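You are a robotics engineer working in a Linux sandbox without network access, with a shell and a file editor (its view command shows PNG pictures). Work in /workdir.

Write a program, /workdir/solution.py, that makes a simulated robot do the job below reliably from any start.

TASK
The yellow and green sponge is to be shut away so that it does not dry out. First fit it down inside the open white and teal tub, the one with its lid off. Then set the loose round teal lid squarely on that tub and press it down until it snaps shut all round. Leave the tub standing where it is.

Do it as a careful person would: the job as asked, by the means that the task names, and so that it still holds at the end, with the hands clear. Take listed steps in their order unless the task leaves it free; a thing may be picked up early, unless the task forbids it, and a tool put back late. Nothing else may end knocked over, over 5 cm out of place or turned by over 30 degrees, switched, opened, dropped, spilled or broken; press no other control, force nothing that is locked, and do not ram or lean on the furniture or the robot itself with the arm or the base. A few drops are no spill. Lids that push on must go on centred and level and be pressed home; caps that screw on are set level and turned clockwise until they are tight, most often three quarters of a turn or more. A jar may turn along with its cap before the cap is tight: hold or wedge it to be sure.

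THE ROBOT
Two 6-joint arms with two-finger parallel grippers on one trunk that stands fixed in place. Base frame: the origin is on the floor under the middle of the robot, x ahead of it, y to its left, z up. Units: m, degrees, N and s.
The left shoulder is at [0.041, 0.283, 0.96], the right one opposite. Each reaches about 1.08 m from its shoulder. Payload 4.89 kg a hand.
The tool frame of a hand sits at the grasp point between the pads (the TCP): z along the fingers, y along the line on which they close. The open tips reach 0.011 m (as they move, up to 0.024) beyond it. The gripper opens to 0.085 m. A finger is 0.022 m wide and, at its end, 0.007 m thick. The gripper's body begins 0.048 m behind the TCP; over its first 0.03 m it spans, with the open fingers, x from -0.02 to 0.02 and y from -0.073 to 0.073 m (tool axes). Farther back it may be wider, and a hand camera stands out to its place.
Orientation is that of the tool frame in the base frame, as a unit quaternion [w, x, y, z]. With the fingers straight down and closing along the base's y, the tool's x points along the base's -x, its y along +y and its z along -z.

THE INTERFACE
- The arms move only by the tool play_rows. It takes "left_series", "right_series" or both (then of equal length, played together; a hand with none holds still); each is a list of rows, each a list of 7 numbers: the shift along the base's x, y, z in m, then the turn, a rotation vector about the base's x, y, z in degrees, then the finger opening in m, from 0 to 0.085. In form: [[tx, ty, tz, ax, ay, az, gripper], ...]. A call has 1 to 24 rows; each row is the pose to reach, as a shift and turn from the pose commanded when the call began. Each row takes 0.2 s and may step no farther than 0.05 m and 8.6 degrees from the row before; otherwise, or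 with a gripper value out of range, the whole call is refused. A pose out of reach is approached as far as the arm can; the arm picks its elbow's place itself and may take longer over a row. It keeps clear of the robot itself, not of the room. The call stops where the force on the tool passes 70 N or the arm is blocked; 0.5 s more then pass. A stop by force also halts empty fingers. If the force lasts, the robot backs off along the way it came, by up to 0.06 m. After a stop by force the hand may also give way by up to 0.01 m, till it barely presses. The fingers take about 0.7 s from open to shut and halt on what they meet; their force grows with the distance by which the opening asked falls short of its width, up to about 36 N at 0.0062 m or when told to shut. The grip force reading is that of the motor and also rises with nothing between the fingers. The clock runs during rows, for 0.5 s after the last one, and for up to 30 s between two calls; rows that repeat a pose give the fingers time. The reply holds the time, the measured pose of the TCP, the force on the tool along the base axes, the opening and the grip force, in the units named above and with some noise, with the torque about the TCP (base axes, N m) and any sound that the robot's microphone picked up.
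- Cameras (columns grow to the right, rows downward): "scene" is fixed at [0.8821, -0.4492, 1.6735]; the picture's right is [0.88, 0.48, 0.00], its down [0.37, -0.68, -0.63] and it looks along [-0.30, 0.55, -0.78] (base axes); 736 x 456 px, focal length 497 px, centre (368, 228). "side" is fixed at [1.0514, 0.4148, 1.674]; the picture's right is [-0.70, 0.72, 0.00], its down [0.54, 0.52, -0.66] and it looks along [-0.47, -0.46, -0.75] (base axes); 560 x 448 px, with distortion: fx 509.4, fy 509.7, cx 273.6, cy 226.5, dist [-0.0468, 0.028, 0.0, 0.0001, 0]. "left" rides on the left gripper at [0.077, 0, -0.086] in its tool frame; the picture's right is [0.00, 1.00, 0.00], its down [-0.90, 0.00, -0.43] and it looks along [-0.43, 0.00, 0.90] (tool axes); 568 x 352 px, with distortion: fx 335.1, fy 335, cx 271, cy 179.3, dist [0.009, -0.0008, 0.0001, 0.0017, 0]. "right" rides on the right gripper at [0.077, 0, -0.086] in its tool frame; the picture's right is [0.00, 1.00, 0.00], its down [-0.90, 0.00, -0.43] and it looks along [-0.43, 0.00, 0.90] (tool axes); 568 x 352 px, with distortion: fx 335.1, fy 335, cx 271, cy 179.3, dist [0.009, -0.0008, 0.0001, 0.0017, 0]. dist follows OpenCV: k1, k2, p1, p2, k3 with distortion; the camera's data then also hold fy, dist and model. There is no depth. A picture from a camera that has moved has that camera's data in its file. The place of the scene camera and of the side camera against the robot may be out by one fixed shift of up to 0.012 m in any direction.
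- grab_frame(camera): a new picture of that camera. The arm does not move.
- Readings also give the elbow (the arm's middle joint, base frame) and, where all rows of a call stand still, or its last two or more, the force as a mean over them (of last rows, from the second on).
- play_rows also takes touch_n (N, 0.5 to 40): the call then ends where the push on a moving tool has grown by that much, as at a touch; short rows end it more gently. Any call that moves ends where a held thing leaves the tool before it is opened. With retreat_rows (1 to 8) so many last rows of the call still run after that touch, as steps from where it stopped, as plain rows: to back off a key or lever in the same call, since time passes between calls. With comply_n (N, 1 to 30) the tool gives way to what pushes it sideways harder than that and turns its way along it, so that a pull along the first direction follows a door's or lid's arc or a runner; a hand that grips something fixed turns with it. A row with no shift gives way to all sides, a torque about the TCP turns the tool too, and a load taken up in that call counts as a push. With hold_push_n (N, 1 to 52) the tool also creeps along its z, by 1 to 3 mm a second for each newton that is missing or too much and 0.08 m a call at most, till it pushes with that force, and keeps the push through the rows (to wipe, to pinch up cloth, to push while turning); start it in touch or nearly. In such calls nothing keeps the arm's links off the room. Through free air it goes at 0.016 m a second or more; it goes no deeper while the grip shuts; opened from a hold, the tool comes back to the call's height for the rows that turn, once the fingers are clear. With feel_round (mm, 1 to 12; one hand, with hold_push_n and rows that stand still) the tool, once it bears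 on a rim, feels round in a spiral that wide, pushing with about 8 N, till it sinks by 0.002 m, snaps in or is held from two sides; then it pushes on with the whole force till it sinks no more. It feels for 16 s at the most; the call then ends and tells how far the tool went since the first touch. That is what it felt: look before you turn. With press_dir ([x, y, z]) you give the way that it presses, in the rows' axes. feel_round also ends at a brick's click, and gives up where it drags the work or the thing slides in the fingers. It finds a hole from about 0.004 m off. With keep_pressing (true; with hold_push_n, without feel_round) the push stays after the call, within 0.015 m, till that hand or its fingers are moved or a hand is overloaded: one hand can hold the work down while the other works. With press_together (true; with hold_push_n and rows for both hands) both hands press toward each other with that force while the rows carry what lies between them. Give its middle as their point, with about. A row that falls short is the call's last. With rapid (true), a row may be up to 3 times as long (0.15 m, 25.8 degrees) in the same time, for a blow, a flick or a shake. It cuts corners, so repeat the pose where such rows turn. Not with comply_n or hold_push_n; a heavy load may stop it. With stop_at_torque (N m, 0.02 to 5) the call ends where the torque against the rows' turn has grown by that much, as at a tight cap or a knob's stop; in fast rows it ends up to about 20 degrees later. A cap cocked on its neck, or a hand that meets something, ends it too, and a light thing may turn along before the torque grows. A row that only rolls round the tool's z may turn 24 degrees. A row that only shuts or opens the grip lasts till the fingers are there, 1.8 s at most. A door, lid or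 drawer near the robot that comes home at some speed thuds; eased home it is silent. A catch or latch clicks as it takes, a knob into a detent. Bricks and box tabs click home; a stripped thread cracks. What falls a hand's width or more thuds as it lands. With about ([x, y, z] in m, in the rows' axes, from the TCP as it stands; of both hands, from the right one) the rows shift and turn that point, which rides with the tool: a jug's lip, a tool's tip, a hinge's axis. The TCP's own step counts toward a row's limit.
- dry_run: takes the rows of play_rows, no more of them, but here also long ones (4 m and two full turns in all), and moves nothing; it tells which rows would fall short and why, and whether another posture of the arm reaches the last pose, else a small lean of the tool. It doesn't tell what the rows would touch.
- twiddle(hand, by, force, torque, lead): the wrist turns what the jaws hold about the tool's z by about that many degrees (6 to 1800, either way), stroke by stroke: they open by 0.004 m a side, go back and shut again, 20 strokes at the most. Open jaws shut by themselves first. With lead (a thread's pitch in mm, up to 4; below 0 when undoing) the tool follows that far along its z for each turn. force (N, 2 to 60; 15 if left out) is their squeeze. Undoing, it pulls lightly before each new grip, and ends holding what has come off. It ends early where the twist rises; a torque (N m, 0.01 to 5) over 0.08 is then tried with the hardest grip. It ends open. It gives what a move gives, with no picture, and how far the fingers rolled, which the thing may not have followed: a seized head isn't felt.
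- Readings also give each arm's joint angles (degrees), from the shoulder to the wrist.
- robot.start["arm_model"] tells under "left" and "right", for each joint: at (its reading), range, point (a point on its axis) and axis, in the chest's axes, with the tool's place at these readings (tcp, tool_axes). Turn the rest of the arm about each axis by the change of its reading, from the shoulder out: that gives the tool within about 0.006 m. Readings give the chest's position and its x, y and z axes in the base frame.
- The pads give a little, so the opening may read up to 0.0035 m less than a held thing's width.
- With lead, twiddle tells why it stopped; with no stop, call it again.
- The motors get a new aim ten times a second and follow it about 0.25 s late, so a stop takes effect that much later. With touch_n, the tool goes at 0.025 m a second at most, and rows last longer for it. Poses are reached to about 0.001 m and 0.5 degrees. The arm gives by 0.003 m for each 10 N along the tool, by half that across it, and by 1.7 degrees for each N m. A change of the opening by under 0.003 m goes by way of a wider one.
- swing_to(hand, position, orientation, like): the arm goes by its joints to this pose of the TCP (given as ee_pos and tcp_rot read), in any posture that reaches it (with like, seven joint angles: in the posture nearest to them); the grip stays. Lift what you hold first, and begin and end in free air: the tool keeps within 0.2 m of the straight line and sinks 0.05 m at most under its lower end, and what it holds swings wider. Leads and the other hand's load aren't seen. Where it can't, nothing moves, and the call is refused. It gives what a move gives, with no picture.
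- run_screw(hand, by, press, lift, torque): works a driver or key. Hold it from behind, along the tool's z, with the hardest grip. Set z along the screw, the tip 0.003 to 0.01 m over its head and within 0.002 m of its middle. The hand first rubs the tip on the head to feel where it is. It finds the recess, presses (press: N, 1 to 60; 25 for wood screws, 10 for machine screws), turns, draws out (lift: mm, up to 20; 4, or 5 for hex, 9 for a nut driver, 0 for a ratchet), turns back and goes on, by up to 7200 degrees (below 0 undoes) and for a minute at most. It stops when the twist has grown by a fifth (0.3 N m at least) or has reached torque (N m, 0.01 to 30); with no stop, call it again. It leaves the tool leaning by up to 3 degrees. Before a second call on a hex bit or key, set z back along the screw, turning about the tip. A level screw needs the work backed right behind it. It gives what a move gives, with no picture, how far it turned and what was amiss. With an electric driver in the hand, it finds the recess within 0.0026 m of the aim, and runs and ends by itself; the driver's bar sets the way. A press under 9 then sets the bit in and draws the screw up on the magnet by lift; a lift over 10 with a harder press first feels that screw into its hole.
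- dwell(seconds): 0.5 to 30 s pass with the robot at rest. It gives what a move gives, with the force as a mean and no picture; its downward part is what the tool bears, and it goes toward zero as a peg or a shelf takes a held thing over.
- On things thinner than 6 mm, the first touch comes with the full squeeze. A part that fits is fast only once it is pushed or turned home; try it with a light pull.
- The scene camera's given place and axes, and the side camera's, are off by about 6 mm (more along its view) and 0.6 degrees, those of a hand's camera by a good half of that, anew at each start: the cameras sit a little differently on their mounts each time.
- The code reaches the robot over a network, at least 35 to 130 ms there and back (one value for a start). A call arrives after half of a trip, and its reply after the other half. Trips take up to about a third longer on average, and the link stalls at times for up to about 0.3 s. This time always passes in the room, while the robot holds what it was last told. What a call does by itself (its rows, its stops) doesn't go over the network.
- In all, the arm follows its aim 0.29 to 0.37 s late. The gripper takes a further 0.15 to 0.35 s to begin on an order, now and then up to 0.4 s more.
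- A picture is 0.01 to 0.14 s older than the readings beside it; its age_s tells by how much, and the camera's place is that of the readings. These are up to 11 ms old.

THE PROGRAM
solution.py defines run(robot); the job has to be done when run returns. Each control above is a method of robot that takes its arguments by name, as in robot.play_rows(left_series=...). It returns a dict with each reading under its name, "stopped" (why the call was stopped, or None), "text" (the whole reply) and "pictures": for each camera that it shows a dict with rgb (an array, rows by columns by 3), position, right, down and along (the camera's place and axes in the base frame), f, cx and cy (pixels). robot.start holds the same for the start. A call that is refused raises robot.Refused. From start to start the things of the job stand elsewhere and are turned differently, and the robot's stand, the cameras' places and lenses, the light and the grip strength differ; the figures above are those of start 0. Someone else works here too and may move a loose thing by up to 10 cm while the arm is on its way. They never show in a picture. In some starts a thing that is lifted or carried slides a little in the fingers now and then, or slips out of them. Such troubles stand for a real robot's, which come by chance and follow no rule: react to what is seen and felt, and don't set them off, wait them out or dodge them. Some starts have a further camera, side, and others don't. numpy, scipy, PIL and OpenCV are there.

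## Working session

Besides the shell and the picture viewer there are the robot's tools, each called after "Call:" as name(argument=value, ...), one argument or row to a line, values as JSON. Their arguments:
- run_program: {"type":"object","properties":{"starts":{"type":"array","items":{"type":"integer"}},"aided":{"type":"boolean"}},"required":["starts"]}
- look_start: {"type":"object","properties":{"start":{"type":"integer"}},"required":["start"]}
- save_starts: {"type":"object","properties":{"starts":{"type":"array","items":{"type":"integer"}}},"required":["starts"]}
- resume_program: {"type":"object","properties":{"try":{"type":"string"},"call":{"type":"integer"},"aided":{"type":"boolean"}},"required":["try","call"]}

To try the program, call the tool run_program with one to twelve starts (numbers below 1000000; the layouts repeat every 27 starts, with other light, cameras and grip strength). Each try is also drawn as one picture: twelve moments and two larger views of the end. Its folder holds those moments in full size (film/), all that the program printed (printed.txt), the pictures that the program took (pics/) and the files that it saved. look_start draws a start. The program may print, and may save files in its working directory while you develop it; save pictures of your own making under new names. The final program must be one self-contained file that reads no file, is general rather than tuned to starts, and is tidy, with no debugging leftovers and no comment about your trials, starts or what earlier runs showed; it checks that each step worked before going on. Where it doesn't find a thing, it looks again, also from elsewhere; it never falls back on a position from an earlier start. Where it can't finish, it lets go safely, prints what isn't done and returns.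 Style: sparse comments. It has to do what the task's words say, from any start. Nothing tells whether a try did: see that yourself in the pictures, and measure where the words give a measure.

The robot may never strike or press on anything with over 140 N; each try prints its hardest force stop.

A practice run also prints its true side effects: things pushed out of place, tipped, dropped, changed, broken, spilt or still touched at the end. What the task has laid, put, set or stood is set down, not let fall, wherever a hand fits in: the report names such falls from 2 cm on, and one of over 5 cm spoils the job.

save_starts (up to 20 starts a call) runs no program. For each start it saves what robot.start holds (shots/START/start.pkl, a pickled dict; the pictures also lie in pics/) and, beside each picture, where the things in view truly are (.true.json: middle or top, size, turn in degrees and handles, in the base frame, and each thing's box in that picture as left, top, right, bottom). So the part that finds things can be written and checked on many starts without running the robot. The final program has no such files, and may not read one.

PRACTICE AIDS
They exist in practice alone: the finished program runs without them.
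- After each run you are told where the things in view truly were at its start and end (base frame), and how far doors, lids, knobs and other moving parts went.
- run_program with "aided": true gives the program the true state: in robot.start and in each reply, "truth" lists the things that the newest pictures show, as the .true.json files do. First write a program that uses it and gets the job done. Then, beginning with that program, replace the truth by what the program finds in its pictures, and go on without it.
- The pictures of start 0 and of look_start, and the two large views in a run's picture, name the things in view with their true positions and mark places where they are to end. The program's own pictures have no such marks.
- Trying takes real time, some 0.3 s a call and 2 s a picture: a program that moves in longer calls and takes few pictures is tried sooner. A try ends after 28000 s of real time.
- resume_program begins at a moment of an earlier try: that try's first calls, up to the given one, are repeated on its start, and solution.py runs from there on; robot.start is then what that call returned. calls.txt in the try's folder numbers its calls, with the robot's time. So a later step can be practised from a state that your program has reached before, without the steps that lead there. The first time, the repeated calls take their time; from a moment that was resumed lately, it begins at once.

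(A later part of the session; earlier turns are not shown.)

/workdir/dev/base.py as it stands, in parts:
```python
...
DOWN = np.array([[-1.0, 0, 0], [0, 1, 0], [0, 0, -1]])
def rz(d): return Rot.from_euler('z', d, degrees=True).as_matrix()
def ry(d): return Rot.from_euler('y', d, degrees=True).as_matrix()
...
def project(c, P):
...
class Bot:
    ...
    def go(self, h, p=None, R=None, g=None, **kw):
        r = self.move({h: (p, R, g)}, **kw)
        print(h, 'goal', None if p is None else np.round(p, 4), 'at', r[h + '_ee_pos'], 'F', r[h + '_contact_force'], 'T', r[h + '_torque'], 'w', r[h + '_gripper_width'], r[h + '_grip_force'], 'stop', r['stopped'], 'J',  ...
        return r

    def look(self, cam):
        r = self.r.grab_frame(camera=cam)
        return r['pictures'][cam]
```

View /workdir/runs/003_start0/film.png

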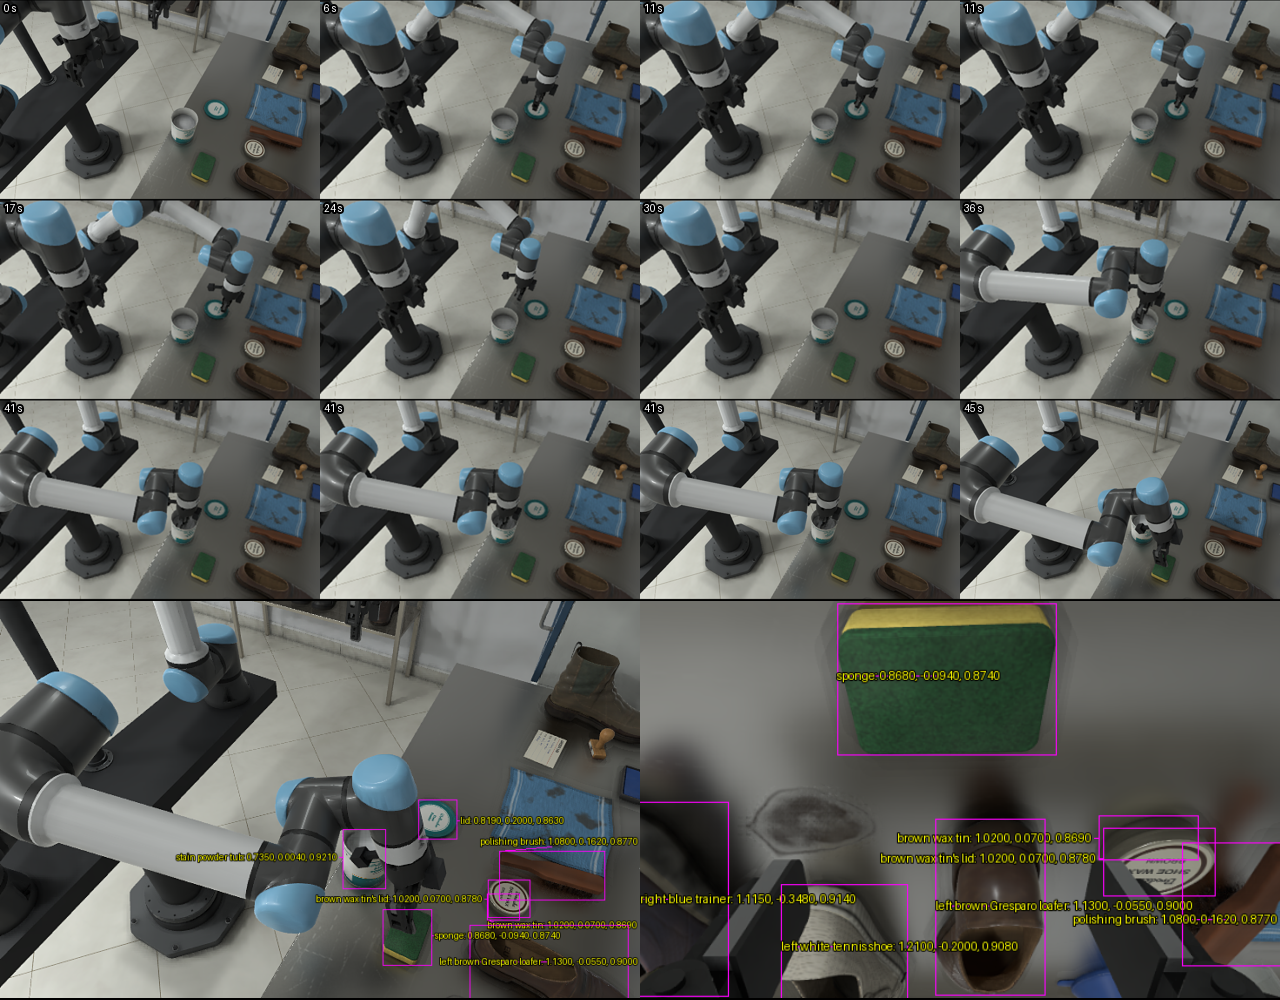

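```bash
cd /workdir; cat > dev/mont.py <<'EOF'
import sys, cv2, numpy as np
out=sys.argv[1]; cols=int(sys.argv[2]); sc=float(sys.argv[3]); fs=sys.argv[4:]
W,H=int(568*sc),int(352*sc)
ims=[]
for f in fs:
    im=cv2.imread(f); k=min(W/im.shape[1],H/im.shape[0])
    im=cv2.resize(im,None,fx=k,fy=k,interpolation=cv2.INTER_CUBIC if k>1 else cv2.INTER_AREA)
    c=np.zeros((H,W,3),np.uint8); c[:min(H,im.shape[0]),:min(W,im.shape[1])]=im[:H,:W]
    p=f.split('/')
    cv2.putText(c,(p[-3]+'/' if len(p)>2 else '')+p[-1][:-4],(4,14),0,0.45,(0,255,255),1); ims.append(c)
while len(ims)%cols: ims.append(np.zeros((H,W,3),np.uint8))
cv2.imwrite(out,np.vstack([np.hstack(ims[i:i+cols]) for i in range(0,len(ims),cols)]))
EOF
P=runs/003_start0/pics; python3 dev/mont.py pics/a.png 2 1.4 $P/003_left.png $P/006_left.png $P/008_left.png $P/010_left.png $P/029_right.png $P/031_right.png $P/034_right.png $P/038_right.png
```

```text
(no output)
```

View /workdir/pics/a.png

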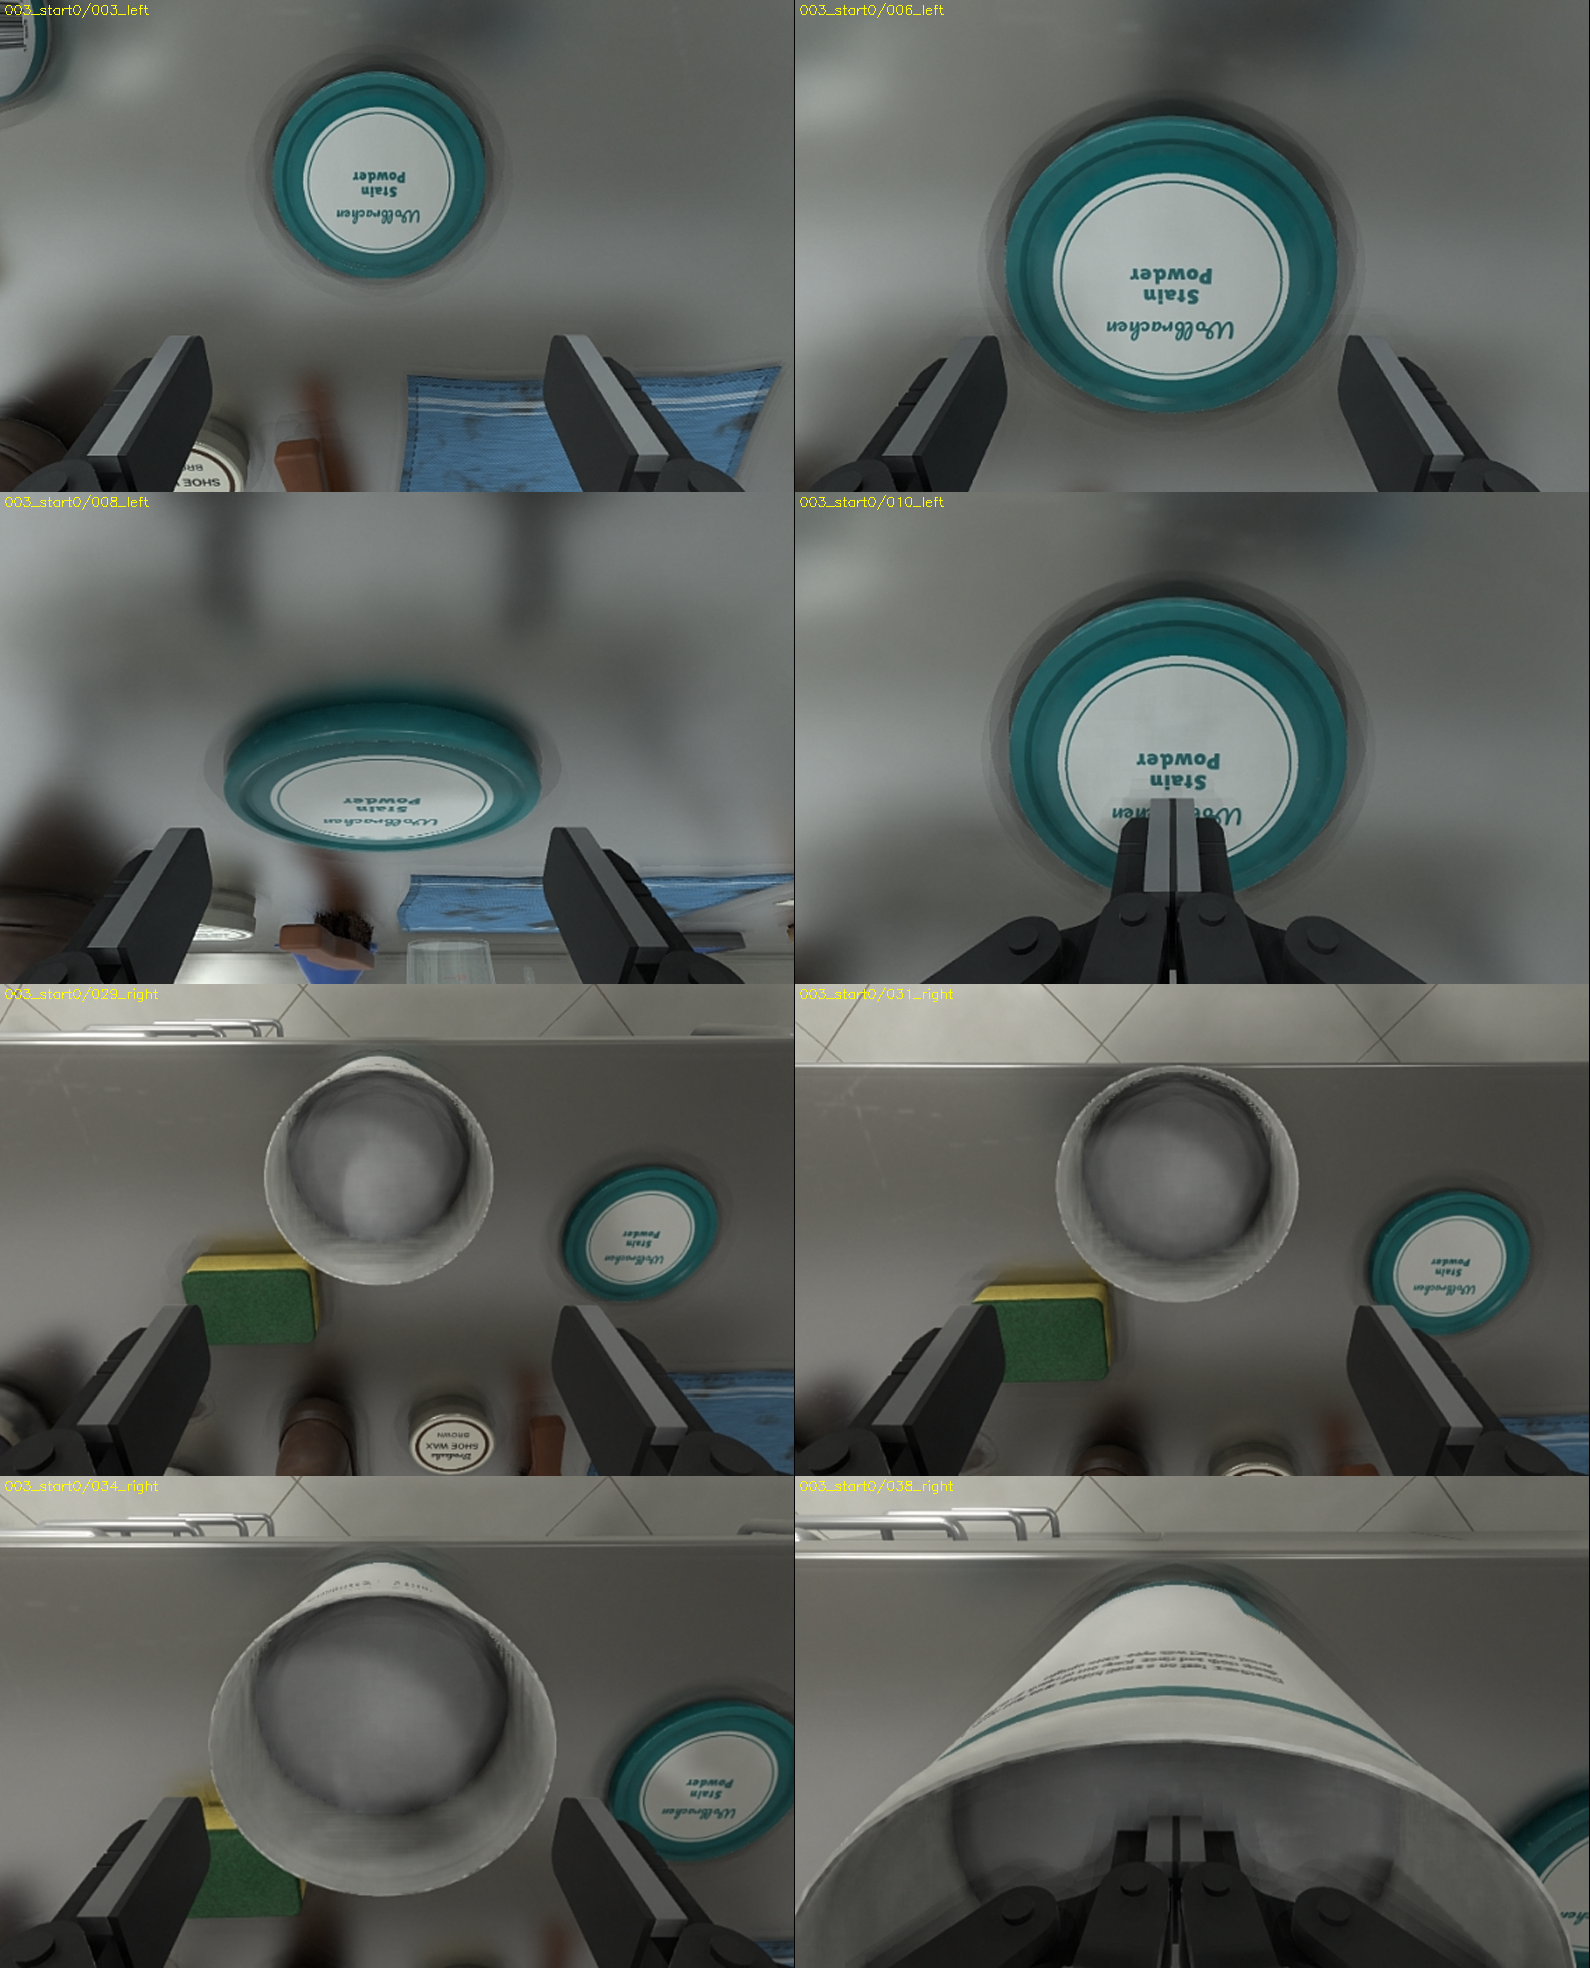

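```bash
cd /workdir; python3 - <<'EOF'
import re
s=open('dev/base.py').read()
s=s.replace("""'stop', r['stopped'], 'J', r[h + '_joint angles'])""","""'stop', (r['stopped'] or '')[:70], 'J', r[h + '_joint angles'], [l for l in r['text'].split('\\n') if 'sound' in l or 'hear' in l or 'click' in l])""")
s+='''

def truth(r, name):
    for t in r.get('truth', []):
        if t['name'] == name:
            return t
'''
open('dev/base.py','w').write(s)
EOF
cat > dev/e2.py <<'EOF'

def run(robot):
    b = Bot(robot)
    sp = np.array([0.868, -0.094, 0.858])
    tub = np.array([0.735, 0.004, 0.983])
    b.go('left', [0.55, 0.35, 1.2], DOWN)
    R = rz(91) @ DOWN
    b.go('right', sp + [-0.05, 0, 0.2], R)
    b.go('right', sp + [0, 0, 0.1], R)
    b.look('right')
    b.go('right', sp + [0, 0, 0.026], R)
    for g in (0.065, 0.06, 0.055, 0.05, 0.045, 0.04, 0.03):
        r = b.go('right', None, None, g, hold=3)
    b.look('right')
    r = b.go('right', sp + [0, 0, 0.1], R)
    r = b.go('right', sp + [-0.06, 0, 0.19], R)
    r = robot.grab_frame(camera='right'); print(truth(r, 'sponge'))
    r = b.go('right', tub + [0, 0, 0.05], R)
    r = robot.grab_frame(camera='right'); print(truth(r, 'sponge'))
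    for z in np.arange(0.03, -0.021, -0.005):
        r = b.go('right', tub + [0, 0, z], R, step=0.005, hold=2)
        print(truth(r, 'sponge'), truth(r, 'stain powder tub'))
        if r['right_contact_force'][2] > 20: break
        if abs(z - 0.01) < 1e-4: b.look('right')
    b.look('right'); b.look('side')
    for g in (0.04, 0.05, 0.06, 0.066):
        r = b.go('right', None, None, g, hold=3)
        print(truth(r, 'sponge'), truth(r, 'stain powder tub'))
    r = b.go('right', tub + [0, 0, 0.09], R, step=0.01)
    r = robot.grab_frame(camera='right'); print(truth(r, 'sponge'))
EOF
cat dev/base.py dev/e2.py > solution.py
```

```text
(no output)
```

Call:
run_program(
  starts=[0],
  aided=true,
)

```text
start 0: the program ran to its end; ended at 55 s after 38 calls; force stops 0; side effects: none; picture: runs/004_start0/film.png
truly, at the start (base frame, m): sponge middle [0.868, -0.094, 0.874]; stain powder tub middle [0.735, 0.004, 0.921], turned 56.0 degrees
truly, at the end (base frame, m): sponge middle [0.735, 0.004, 0.965]; stain powder tub middle [0.735, 0.004, 0.921], turned 56.0 degrees; lid middle [0.82, 0.2, 0.863], turned -90.0 degrees; brown wax tin's lid middle [1.02, 0.07, 0.878], turned -90.0 degrees; brown wax tin middle [1.02, 0.07, 0.869], turned -90.0 degrees; left brown Gresparo loafer middle [1.13, -0.055, 0.9], turned 0.0 degrees; polishing brush middle [1.08, 0.162, 0.877], turned 8.0 degrees
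truly, parts that move: top drawer slides from 0 (shut) to 440 (open) mm: 0 at the start, 0 to 0 on the way, 0 at the end; second drawer slides from 0 (shut) to 440 (open) mm: 0 at the start, 0 to 0 on the way, 0 at the end
56], 'corners': [[0.766, -0.03, 0.959], [0.765, 0.04, 0.965], [0.704, 0.039, 0.965], [0.706, -0.032, 0.962]], 'top_z': 0.982} {'name': 'stain powder tub', 'centre': [0.735, 0.004, 0.921], 'size': [0.104, 0.104, 0.125], 'yaw': 56.0, 'tilt': 0, 'foot_top_z': [0.858, 0.983]}
right goal None at [0.735, 0.004, 0.9645] F [0.2, 0.2, 2.6] T [-0.03, 0.01, 0.03] w 0.0415 8.4 stop  J [22.5, 44.4, 0.0, 54.0, 98.6, 90.2, -68.3] []
{'name': 'sponge', 'centre': [0.735, 0.004, 0.958], 'corners': [[0.767, -0.031, 0.97], [0.765, 0.04, 0.966], [0.704, 0.039, 0.966], [0.705, -0.032, 0.971]], 'top_z': 0.982} {'name': 'stain powder tub', 'centre': [0.735, 0.004, 0.921], 'size': [0.104, 0.104, 0.125], 'yaw': 56.0, 'tilt': 0, 'foot_top_z': [0.858, 0.983]}
right goal None at [0.7348, 0.0044, 0.9644] F [0.6, -0.7, 2.5] T [0.01, -0.04, 0.04] w 0.0505 6.5 stop  J [22.6, 44.4, 0.0, 54.1, 98.8, 90.2, -68.2] []
{'name': 'sponge', 'centre': [0.735, 0.004, 0.958], 'corners': [[0.766, -0.031, 0.971], [0.765, 0.04, 0.978], [0.703, 0.039, 0.977], [0.706, -0.033, 0.972]], 'top_z': 0.982} {'name': 'stain powder tub', 'centre': [0.735, 0.004, 0.921], 'size': [0.104, 0.104, 0.125], 'yaw': 56.0, 'tilt': 0, 'foot_top_z': [0.858, 0.983]}
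right goal None at [0.7348, 0.0043, 0.964] F [0.3, 0.0, 1.9] T [0.0, 0.03, -0.01] w 0.0609 2.4 stop  J [22.5, 44.3, 0.0, 54.2, 98.9, 90.2, -68.2] []
{'name': 'sponge', 'centre': [0.735, 0.004, 0.959], 'corners': [[0.766, -0.031, 0.971], [0.765, 0.041, 0.979], [0.704, 0.04, 0.978], [0.706, -0.034, 0.972]], 'top_z': 0.983} {'name': 'stain powder tub', 'centre': [0.735, 0.004, 0.921], 'size': [0.104, 0.104, 0.125], 'yaw': 56.0, 'tilt': 0, 'foot_top_z': [0.858, 0.983]}
right goal None at [0.7351, 0.0042, 0.9631] F [1.0, -0.3, 0.2] T [-0.01, 0.04, -0.01] w 0.0661 0.0 stop  J [22.5, 44.4, 0.0, 54.2, 98.9, 90.2, -68.3] []
{'name': 'sponge', 'centre': [0.735, 0.004, 0.965], 'corners': [[0.766, -0.032, 0.971], [0.764, 0.042, 0.98], [0.704, 0.041, 0.98], [0.706, -0.034, 0.972]], 'top_z': 0.985} {'name': 'stain powder tub', 'centre': [0.735, 0.004, 0.921], 'size': [0.104, 0.104, 0.125], 'yaw': 56.0, 'tilt': 0, 'foot_top_z': [0.858, 0.983]}
right goal [0.735 0.004 1.073] at [0.7344, 0.0044, 1.0717] F [-0.2, -0.1, 0.1] T [0.01, -0.02, 0.02] w 0.0661 0.1 stop  J [22.4, 44.5, 0.0, 38.0, 82.2, 89.7, -68.4] []
{'name': 'sponge', 'centre': [0.735, 0.004, 0.965], 'corners': [[0.766, -0.031, 0.971], [0.764, 0.042, 0.981], [0.704, 0.041, 0.98], [0.706, -0.034, 0.972]], 'top_z': 0.985}
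```

```bash
cd /workdir; sed -e "s/{'name': 'stain powder tub', 'centre': \(\[[^]]*\]\).*/tub \1/" -e "s/J \[.*//" runs/004_start0/printed.txt | cut -c1-230; P=runs/004_start0/pics; ls $P/*.png; python3 dev/mont.py pics/a.png 3 1.0 $(ls $P/*.png | grep -v /000_)
```

```text
left goal [0.55 0.35 1.2 ] at [0.551, 0.3492, 1.1993] F [0.9, -0.2, 0.2] T [0.01, 0.03, -0.01] w 0.0851 0.1 stop  
right goal [ 0.818 -0.094  1.058] at [0.8179, -0.0927, 1.0572] F [-0.8, 0.8, -0.4] T [-0.02, -0.02, -0.01] w 0.0851 0.1 stop  
right goal [ 0.868 -0.094  0.958] at [0.8663, -0.0926, 0.9596] F [-0.6, -0.3, 0.2] T [0.02, 0.0, -0.01] w 0.0851 0.0 stop  
right goal [ 0.868 -0.094  0.884] at [0.8688, -0.0944, 0.883] F [-0.1, 0.8, 0.2] T [0.02, -0.02, -0.01] w 0.0851 0.0 stop  
right goal None at [0.8687, -0.0945, 0.8833] F [0.6, 0.1, 0.2] T [0.0, 0.0, -0.02] w 0.0651 0.0 stop  
right goal None at [0.8687, -0.0944, 0.8835] F [0.3, 0.7, 2.8] T [0.02, 0.02, 0.01] w 0.0609 2.4 stop  
right goal None at [0.8687, -0.0947, 0.8839] F [0.4, -0.2, 2.5] T [0.02, 0.01, 0.01] w 0.0555 5.1 stop  
right goal None at [0.8689, -0.0947, 0.8847] F [-0.9, 0.4, 4.0] T [0.03, 0.03, 0.03] w 0.0492 7.4 stop  
right goal None at [0.8693, -0.0945, 0.8858] F [-0.9, 0.3, 5.9] T [-0.03, 0.03, -0.03] w 0.0387 11.4 stop  
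right goal None at [0.8689, -0.0945, 0.8856] F [0.0, 0.0, 4.9] T [0.0, -0.03, 0.0] w 0.0399 8.8 stop  
right goal None at [0.8692, -0.0945, 0.8864] F [0.5, -0.7, 6.1] T [0.0, 0.02, 0.0] w 0.0326 12.7 stop  
right goal [ 0.868 -0.094  0.958] at [0.8677, -0.0952, 0.9539] F [0.2, -0.2, -0.8] T [0.0, 0.0, 0.0] w 0.032 11.0 stop  
right goal [ 0.808 -0.094  1.048] at [0.8079, -0.0942, 1.0475] F [-0.8, -0.3, 0.7] T [-0.02, -0.06, 0.01] w 0.032 10.7 stop  
{'name': 'sponge', 'centre': [0.808, -0.094, 1.029], 'corners': [[0.841, -0.134, 1.017], [0.839, -0.052, 1.018], [0.776, -0.053, 1.017], [0.777, -0.135, 1.017]], 'top_z': 1.048}
right goal [0.735 0.004 1.033] at [0.7345, 0.0031, 1.0347] F [0.2, 1.1, -0.9] T [-0.01, 0.0, 0.03] w 0.032 11.5 stop  
{'name': 'sponge', 'centre': [0.734, 0.004, 1.016], 'corners': [[0.767, -0.036, 1.004], [0.765, 0.046, 1.005], [0.701, 0.044, 1.005], [0.703, -0.037, 1.004]], 'top_z': 1.035}
right goal [0.735 0.004 1.013] at [0.7361, 0.0041, 1.0138] F [0.5, -0.1, 1.6] T [0.02, 0.02, 0.0] w 0.032 11.3 stop  
{'name': 'sponge', 'centre': [0.736, 0.005, 0.998], 'corners': [[0.769, -0.035, 0.986], [0.767, 0.047, 0.987], [0.703, 0.046, 0.986], [0.705, -0.037, 0.986]], 'top_z': 1.014} tub [0.735, 0.004, 0.921]
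right goal [0.735 0.004 1.008] at [0.7353, 0.0037, 1.0082] F [0.4, 0.9, 3.8] T [-0.01, -0.01, 0.02] w 0.032 11.7 stop  
{'name': 'sponge', 'centre': [0.736, 0.004, 0.995], 'corners': [[0.769, -0.035, 0.986], [0.767, 0.047, 0.986], [0.703, 0.046, 0.985], [0.705, -0.038, 0.985]], 'top_z': 1.013} tub [0.735, 0.004, 0.921]
right goal [0.735 0.004 1.003] at [0.7352, 0.0047, 1.0039] F [0.5, -1.3, 4.6] T [-0.04, -0.04, 0.0] w 0.0324 12.1 stop  
{'name': 'sponge', 'centre': [0.735, 0.005, 0.993], 'corners': [[0.769, -0.035, 0.986], [0.767, 0.047, 0.986], [0.703, 0.046, 0.986], [0.705, -0.037, 0.985]], 'top_z': 1.012} tub [0.735, 0.004, 0.921]
right goal [0.735 0.004 0.998] at [0.7346, 0.0041, 0.9979] F [0.9, -0.4, 5.0] T [0.0, -0.01, -0.01] w 0.0324 11.3 stop  
{'name': 'sponge', 'centre': [0.735, 0.005, 0.99], 'corners': [[0.768, -0.034, 0.986], [0.767, 0.046, 0.987], [0.704, 0.045, 0.987], [0.706, -0.037, 0.986]], 'top_z': 1.011} tub [0.735, 0.004, 0.921]
right goal [0.735 0.004 0.993] at [0.7349, 0.0042, 0.9935] F [0.0, 0.5, 5.3] T [0.05, 0.0, 0.01] w 0.0324 12.1 stop  
{'name': 'sponge', 'centre': [0.735, 0.004, 0.987], 'corners': [[0.767, -0.032, 0.985], [0.766, 0.045, 0.988], [0.704, 0.044, 0.987], [0.707, -0.036, 0.984]], 'top_z': 1.01} tub [0.735, 0.004, 0.921]
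right goal [0.735 0.004 0.988] at [0.7357, 0.0036, 0.9876] F [-0.1, 0.4, 4.0] T [0.07, -0.05, -0.02] w 0.0324 11.9 stop  
{'name': 'sponge', 'centre': [0.736, 0.004, 0.981], 'corners': [[0.766, -0.032, 0.982], [0.766, 0.043, 0.987], [0.705, 0.042, 0.984], [0.706, -0.034, 0.982]], 'top_z': 1.008} tub [0.735, 0.004, 0.921]
right goal [0.735 0.004 0.983] at [0.7348, 0.0036, 0.9831] F [0.6, 0.9, 4.3] T [0.07, 0.0, 0.0] w 0.0324 11.8 stop  
{'name': 'sponge', 'centre': [0.735, 0.003, 0.976], 'corners': [[0.766, -0.032, 0.986], [0.764, 0.042, 0.983], [0.706, 0.042, 0.983], [0.706, -0.034, 0.986]], 'top_z': 1.005} tub [0.735, 0.004, 0.921]
right goal [0.735 0.004 0.978] at [0.7353, 0.004, 0.9777] F [0.0, -0.1, 3.9] T [0.04, 0.03, -0.03] w 0.0324 12.0 stop  
{'name': 'sponge', 'centre': [0.735, 0.004, 0.969], 'corners': [[0.766, -0.031, 0.982], [0.765, 0.04, 0.979], [0.704, 0.04, 0.977], [0.706, -0.034, 0.973]], 'top_z': 0.994} tub [0.735, 0.004, 0.921]
right goal [0.735 0.004 0.973] at [0.7346, 0.0034, 0.973] F [0.8, -0.6, 3.8] T [0.03, 0.0, -0.03] w 0.0324 11.9 stop  
{'name': 'sponge', 'centre': [0.735, 0.004, 0.965], 'corners': [[0.766, -0.031, 0.968], [0.765, 0.04, 0.973], [0.704, 0.039, 0.973], [0.706, -0.033, 0.97]], 'top_z': 0.989} tub [0.735, 0.004, 0.921]
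right goal [0.735 0.004 0.968] at [0.7354, 0.0041, 0.9677] F [0.0, -0.7, 3.7] T [0.02, 0.01, -0.04] w 0.0324 12.0 stop  
{'name': 'sponge', 'centre': [0.735, 0.004, 0.96], 'corners': [[0.766, -0.031, 0.964], [0.765, 0.04, 0.969], [0.704, 0.039, 0.968], [0.706, -0.033, 0.965]], 'top_z': 0.985} tub [0.735, 0.004, 0.921]
right goal [0.735 0.004 0.963] at [0.7343, 0.004, 0.9632] F [-0.2, 0.3, 4.0] T [0.04, -0.01, 0.01] w 0.0324 11.7 stop  
{'name': 'sponge', 'centre': [0.735, 0.004, 0.956], 'corners': [[0.766, -0.03, 0.959], [0.765, 0.04, 0.965], [0.704, 0.039, 0.965], [0.706, -0.032, 0.962]], 'top_z': 0.982} tub [0.735, 0.004, 0.921]
right goal None at [0.735, 0.004, 0.9645] F [0.2, 0.2, 2.6] T [-0.03, 0.01, 0.03] w 0.0415 8.4 stop  
{'name': 'sponge', 'centre': [0.735, 0.004, 0.958], 'corners': [[0.767, -0.031, 0.97], [0.765, 0.04, 0.966], [0.704, 0.039, 0.966], [0.705, -0.032, 0.971]], 'top_z': 0.982} tub [0.735, 0.004, 0.921]
right goal None at [0.7348, 0.0044, 0.9644] F [0.6, -0.7, 2.5] T [0.01, -0.04, 0.04] w 0.0505 6.5 stop  
{'name': 'sponge', 'centre': [0.735, 0.004, 0.958], 'corners': [[0.766, -0.031, 0.971], [0.765, 0.04, 0.978], [0.703, 0.039, 0.977], [0.706, -0.033, 0.972]], 'top_z': 0.982} tub [0.735, 0.004, 0.921]
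right goal None at [0.7348, 0.0043, 0.964] F [0.3, 0.0, 1.9] T [0.0, 0.03, -0.01] w 0.0609 2.4 stop  
{'name': 'sponge', 'centre': [0.735, 0.004, 0.959], 'corners': [[0.766, -0.031, 0.971], [0.765, 0.041, 0.979], [0.704, 0.04, 0.978], [0.706, -0.034, 0.972]], 'top_z': 0.983} tub [0.735, 0.004, 0.921]
right goal None at [0.7351, 0.0042, 0.9631] F [1.0, -0.3, 0.2] T [-0.01, 0.04, -0.01] w 0.0661 0.0 stop  
{'name': 'sponge', 'centre': [0.735, 0.004, 0.965], 'corners': [[0.766, -0.032, 0.971], [0.764, 0.042, 0.98], [0.704, 0.041, 0.98], [0.706, -0.034, 0.972]], 'top_z': 0.985} tub [0.735, 0.004, 0.921]
right goal [0.735 0.004 1.073] at [0.7344, 0.0044, 1.0717] F [-0.2, -0.1, 0.1] T [0.01, -0.02, 0.02] w 0.0661 0.1 stop  
{'name': 'sponge', 'centre': [0.735, 0.004, 0.965], 'corners': [[0.766, -0.031, 0.971], [0.764, 0.042, 0.981], [0.704, 0.041, 0.98], [0.706, -0.034, 0.972]], 'top_z': 0.985}
runs/004_start0/pics/000_left.png
runs/004_start0/pics/000_right.png
runs/004_start0/pics/000_scene.png
runs/004_start0/pics/000_side.png
runs/004_start0/pics/005_right.png
runs/004_start0/pics/016_right.png
runs/004_start0/pics/020_right.png
runs/004_start0/pics/022_right.png
runs/004_start0/pics/029_right.png
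runs/004_start0/pics/038_right.png
runs/004_start0/pics/039_side.png
runs/004_start0/pics/047_right.png
```

View /workdir/pics/a.png

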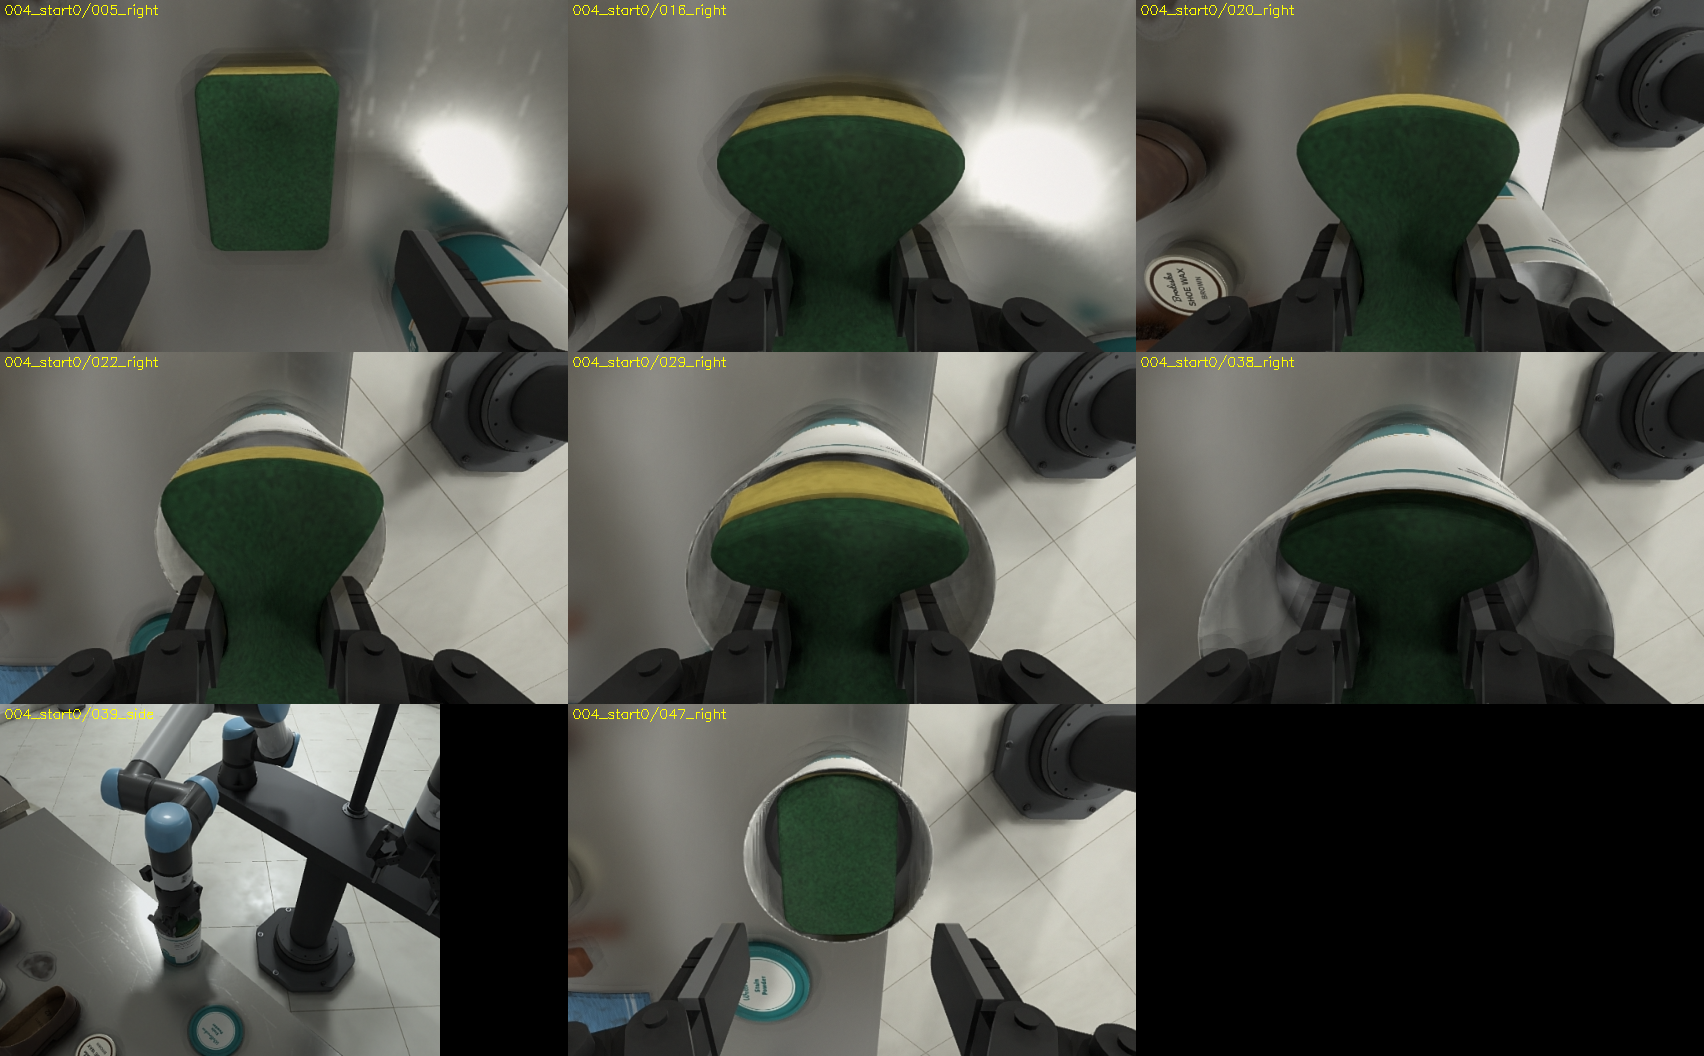

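```bash
cd /workdir; cat >> dev/base.py <<'EOF'


class Kin:
    def __init__(self, start, h):
        m = start['arm_model'][h]
        c, A = np.array(start['chest position']), np.array(start['chest axes']).T
        self.idx = [i for i, a in enumerate(m['axis']) if np.linalg.norm(a) > 0.5]
        self.at = np.array(m['at'])[self.idx]
        self.lim = np.array(m['range'])[self.idx]
        self.pt = np.array(m['point'])[self.idx] @ A.T + c
        ax = np.array(m['axis'])[self.idx] @ A.T
        self.ax = ax / np.linalg.norm(ax, axis=1)[:, None]
        self.tcp = A @ np.array(m['tcp']) + c
        self.R = Rot.from_matrix(A @ np.array(m['tool_axes']).T).as_matrix()

    def fk(self, q):
        R, t = np.eye(3), np.zeros(3)
        pts, axs = [], []
        for a, p, d in zip(self.ax, self.pt, np.radians(q - self.at)):
            pts.append(R @ p + t); axs.append(R @ a)
            S = cv2.Rodrigues(a * d)[0]
            t = t + R @ (p - S @ p); R = R @ S
        return R @ self.tcp + t, R @ self.R, np.array(pts), np.array(axs)

    def ik(self, p, R, q):
        q = np.array(q, float)
        for _ in range(60):
            p1, R1, pts, axs = self.fk(q)
            e = np.r_[p - p1, 0.3 * cv2.Rodrigues(R @ R1.T)[0].ravel()]
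            if np.linalg.norm(e) < 2e-4:
                return q
            J = np.r_[np.cross(axs, p1 - pts).T, 0.3 * axs.T]
            d = np.degrees(np.linalg.solve(J.T @ J + 1e-4 * np.eye(6), J.T @ e))
            q = np.clip(q + d * min(1, 20 / np.abs(d).max()), self.lim[:, 0], self.lim[:, 1])
        return None

    def seven(self, q):
        o = np.zeros(7); o[self.idx] = q
        return [float(x) for x in o]


def level(yaw, roll=1, pitch=0):
    """fingers horizontal, closing vertically; roll=1: camera to the left"""
    z = np.array([1.0, 0, 0]); x = np.array([0, roll, 0.0])
    return rz(yaw) @ ry(pitch) @ np.c_[x, np.cross(z, x), z]
EOF
cat > dev/t1.py <<'EOF'
import sys; sys.path.insert(0,'dev')
from base import *
import pickle
np.set_printoptions(precision=3,suppress=True,linewidth=150)
d=pickle.load(open('shots/0/start.pkl','rb'))
K=Kin(d,'left')
print(K.fk(np.array([8.5, 33.3, 100.3, 168.6, 94.8, 7.0]))[0])
for p,yaw in (([0.64,0.2,0.863],0),([0.55,0.3,0.863],0),([0.58,0.15,0.863],0),([0.58,0.25,1.05],0),([0.68,0.004,1.0],-20),([0.89,-0.07,1.0],-30),([0.65,0.108,1.0],0),([0.72,-0.15,1.0],-35)):
    for roll in (1,-1):
        for seed in ([10,20,120,230,90,roll*90],[10,20,120,230,90,-roll*90],[10,10,120,40,-90,roll*90],[10,10,120,40,-90,-roll*90]):
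            q=K.ik(np.array(p),level(yaw,roll),seed)
            if q is not None: print(p,yaw,roll,q.round(0),K.fk(q)[2][3])
# rectified views of the table for the edge
ims=[]
for s in range(0,27):
    d=pickle.load(open(f'shots/{s}/start.pkl','rb'))
    xs=np.arange(0.5,1.1,0.003); ys=np.arange(0.5,-0.6,-0.003)
    X,Y=np.meshgrid(xs[::-1],ys,indexing='ij')
    c=d['pictures']['scene']
    uv=project(c,np.c_[X.ravel(),Y.ravel(),np.full(X.size,0.858)]).astype(np.float32).reshape(*X.shape,2)
    im=cv2.remap(c['rgb'][...,::-1],uv[...,0],uv[...,1],cv2.INTER_LINEAR)
    for x in (0.6,0.7): cv2.line(im,(0,int((xs[-1]-x)/0.003)),(20,int((xs[-1]-x)/0.003)),(0,0,255))
    cv2.putText(im,str(s),(4,16),0,0.6,(0,255,255),1)
    ims.append(im)
ims.append(ims[0]*0)
cv2.imwrite('pics/a.png',np.vstack([np.hstack(ims[i:i+4]) for i in range(0,28,4)]))
EOF
python3 dev/t1.py
```

```text
[0.772 0.198 0.905]
[0.64, 0.2, 0.863] 0 1 [ 14.  63. 117. 270. 104. -90.] [0.428 0.323 0.763]
[0.64, 0.2, 0.863] 0 1 [  14.   32.  125.   66. -104.   90.] [0.428 0.323 0.963]
[0.64, 0.2, 0.863] 0 1 [  14.   32.  125.   66. -104.   90.] [0.428 0.323 0.963]
[0.64, 0.2, 0.863] 0 -1 [ 14.  63. 117. 270. 104.  90.] [0.428 0.323 0.763]
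[0.64, 0.2, 0.863] 0 -1 [ 14.  63. 117. 270. 104.  90.] [0.428 0.323 0.763]
[0.64, 0.2, 0.863] 0 -1 [  14.   32.  125.   66. -104.  -90.] [0.428 0.323 0.963]
[0.55, 0.3, 0.863] 0 1 [ -3.  24. 146.  80. -87.  90.] [0.301 0.427 0.963]
[0.55, 0.3, 0.863] 0 1 [ -3.  24. 146.  80. -87.  90.] [0.301 0.427 0.963]
[0.55, 0.3, 0.863] 0 -1 [ -3.  24. 146.  80. -87. -90.] [0.301 0.427 0.963]
[0.58, 0.15, 0.863] 0 1 [ 24.  63. 119. 272. 114. -90.] [0.389 0.266 0.763]
[0.58, 0.15, 0.863] 0 1 [  24.   31.  127.   68. -114.   90.] [0.389 0.266 0.963]
[0.58, 0.15, 0.863] 0 1 [  24.   31.  127.   68. -114.   90.] [0.389 0.266 0.963]
[0.58, 0.15, 0.863] 0 -1 [ 24.  63. 119. 272. 114.  90.] [0.389 0.266 0.763]
[0.58, 0.15, 0.863] 0 -1 [ 24.  63. 119. 272. 114.  90.] [0.389 0.266 0.763]
[0.58, 0.15, 0.863] 0 -1 [  24.   31.  127.   68. -114.  -90.] [0.389 0.266 0.963]
[0.58, 0.25, 1.05] 0 1 [  7.  29. 138. 257.  97. -90.] [0.354 0.376 0.95 ]
[0.58, 0.25, 1.05] 0 1 [  7.  -2. 129.  37. -97.  90.] [0.354 0.376 1.15 ]
[0.58, 0.25, 1.05] 0 1 [  7.  -2. 129.  37. -97.  90.] [0.354 0.376 1.15 ]
[0.58, 0.25, 1.05] 0 -1 [  7.  29. 138. 257.  97.  90.] [0.354 0.376 0.95 ]
[0.58, 0.25, 1.05] 0 -1 [  7.  29. 138. 257.  97.  90.] [0.354 0.376 0.95 ]
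[0.58, 0.25, 1.05] 0 -1 [  7.  -2. 129.  37. -97. -90.] [0.354 0.376 1.15 ]
[0.68, 0.004, 1.0] -20 1 [ 25.  48. 104. 242.  95. -90.] [0.507 0.202 0.9  ]
[0.68, 0.004, 1.0] -20 1 [ 25.  26. 102.  38. -95.  90.] [0.507 0.202 1.1  ]
[0.68, 0.004, 1.0] -20 1 [ 25.  26. 102.  38. -95.  90.] [0.507 0.202 1.1  ]
[0.68, 0.004, 1.0] -20 -1 [ 25.  48. 104. 242.  95.  90.] [0.507 0.202 0.9  ]
[0.68, 0.004, 1.0] -20 -1 [ 25.  48. 104. 242.  95.  90.] [0.507 0.202 0.9  ]
[0.68, 0.004, 1.0] -20 -1 [ 25.  26. 102.  38. -95. -90.] [0.507 0.202 1.1  ]
[0.89, -0.07, 1.0] -30 1 [ 20.  67.  59. 216.  80. -90.] [0.724 0.17  0.9  ]
[0.89, -0.07, 1.0] -30 1 [ 20.  52.  56.  18. -80.  90.] [0.724 0.17  1.1  ]
[0.89, -0.07, 1.0] -30 1 [ 20.  52.  56.  18. -80.  90.] [0.724 0.17  1.1  ]
[0.89, -0.07, 1.0] -30 -1 [ 20.  67.  59. 216.  80.  90.] [0.724 0.17  0.9  ]
[0.89, -0.07, 1.0] -30 -1 [ 20.  67.  59. 216.  80.  90.] [0.724 0.17  0.9  ]
[0.89, -0.07, 1.0] -30 -1 [ 20.  52.  56.  18. -80. -90.] [0.724 0.17  1.1  ]
[0.65, 0.108, 1.0] 0 1 [ 25.  45. 113. 248. 115. -90.] [0.462 0.223 0.9  ]
[0.65, 0.108, 1.0] 0 1 [  25.   21.  110.   41. -115.   90.] [0.462 0.223 1.1  ]
[0.65, 0.108, 1.0] 0 1 [  25.   21.  110.   41. -115.   90.] [0.462 0.223 1.1  ]
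[0.65, 0.108, 1.0] 0 -1 [ 25.  45. 113. 248. 115.  90.] [0.462 0.223 0.9  ]
[0.65, 0.108, 1.0] 0 -1 [ 25.  45. 113. 248. 115.  90.] [0.462 0.223 0.9  ]
[0.65, 0.108, 1.0] 0 -1 [  25.   21.  110.   41. -115.  -90.] [0.462 0.223 1.1  ]
[0.72, -0.15, 1.0] -35 1 [ 31.  57.  81. 228.  86. -90.] [0.587 0.098 0.9  ]
[0.72, -0.15, 1.0] -35 1 [ 31.  40.  78.  28. -86.  90.] [0.587 0.098 1.1  ]
[0.72, -0.15, 1.0] -35 1 [ 31.  40.  78.  28. -86.  90.] [0.587 0.098 1.1  ]
[0.72, -0.15, 1.0] -35 -1 [ 31.  57.  81. 228.  86.  90.] [0.587 0.098 0.9  ]
[0.72, -0.15, 1.0] -35 -1 [ 31.  57.  81. 228.  86.  90.] [0.587 0.098 0.9  ]
[0.72, -0.15, 1.0] -35 -1 [ 31.  40.  78.  28. -86. -90.] [0.587 0.098 1.1  ]
```

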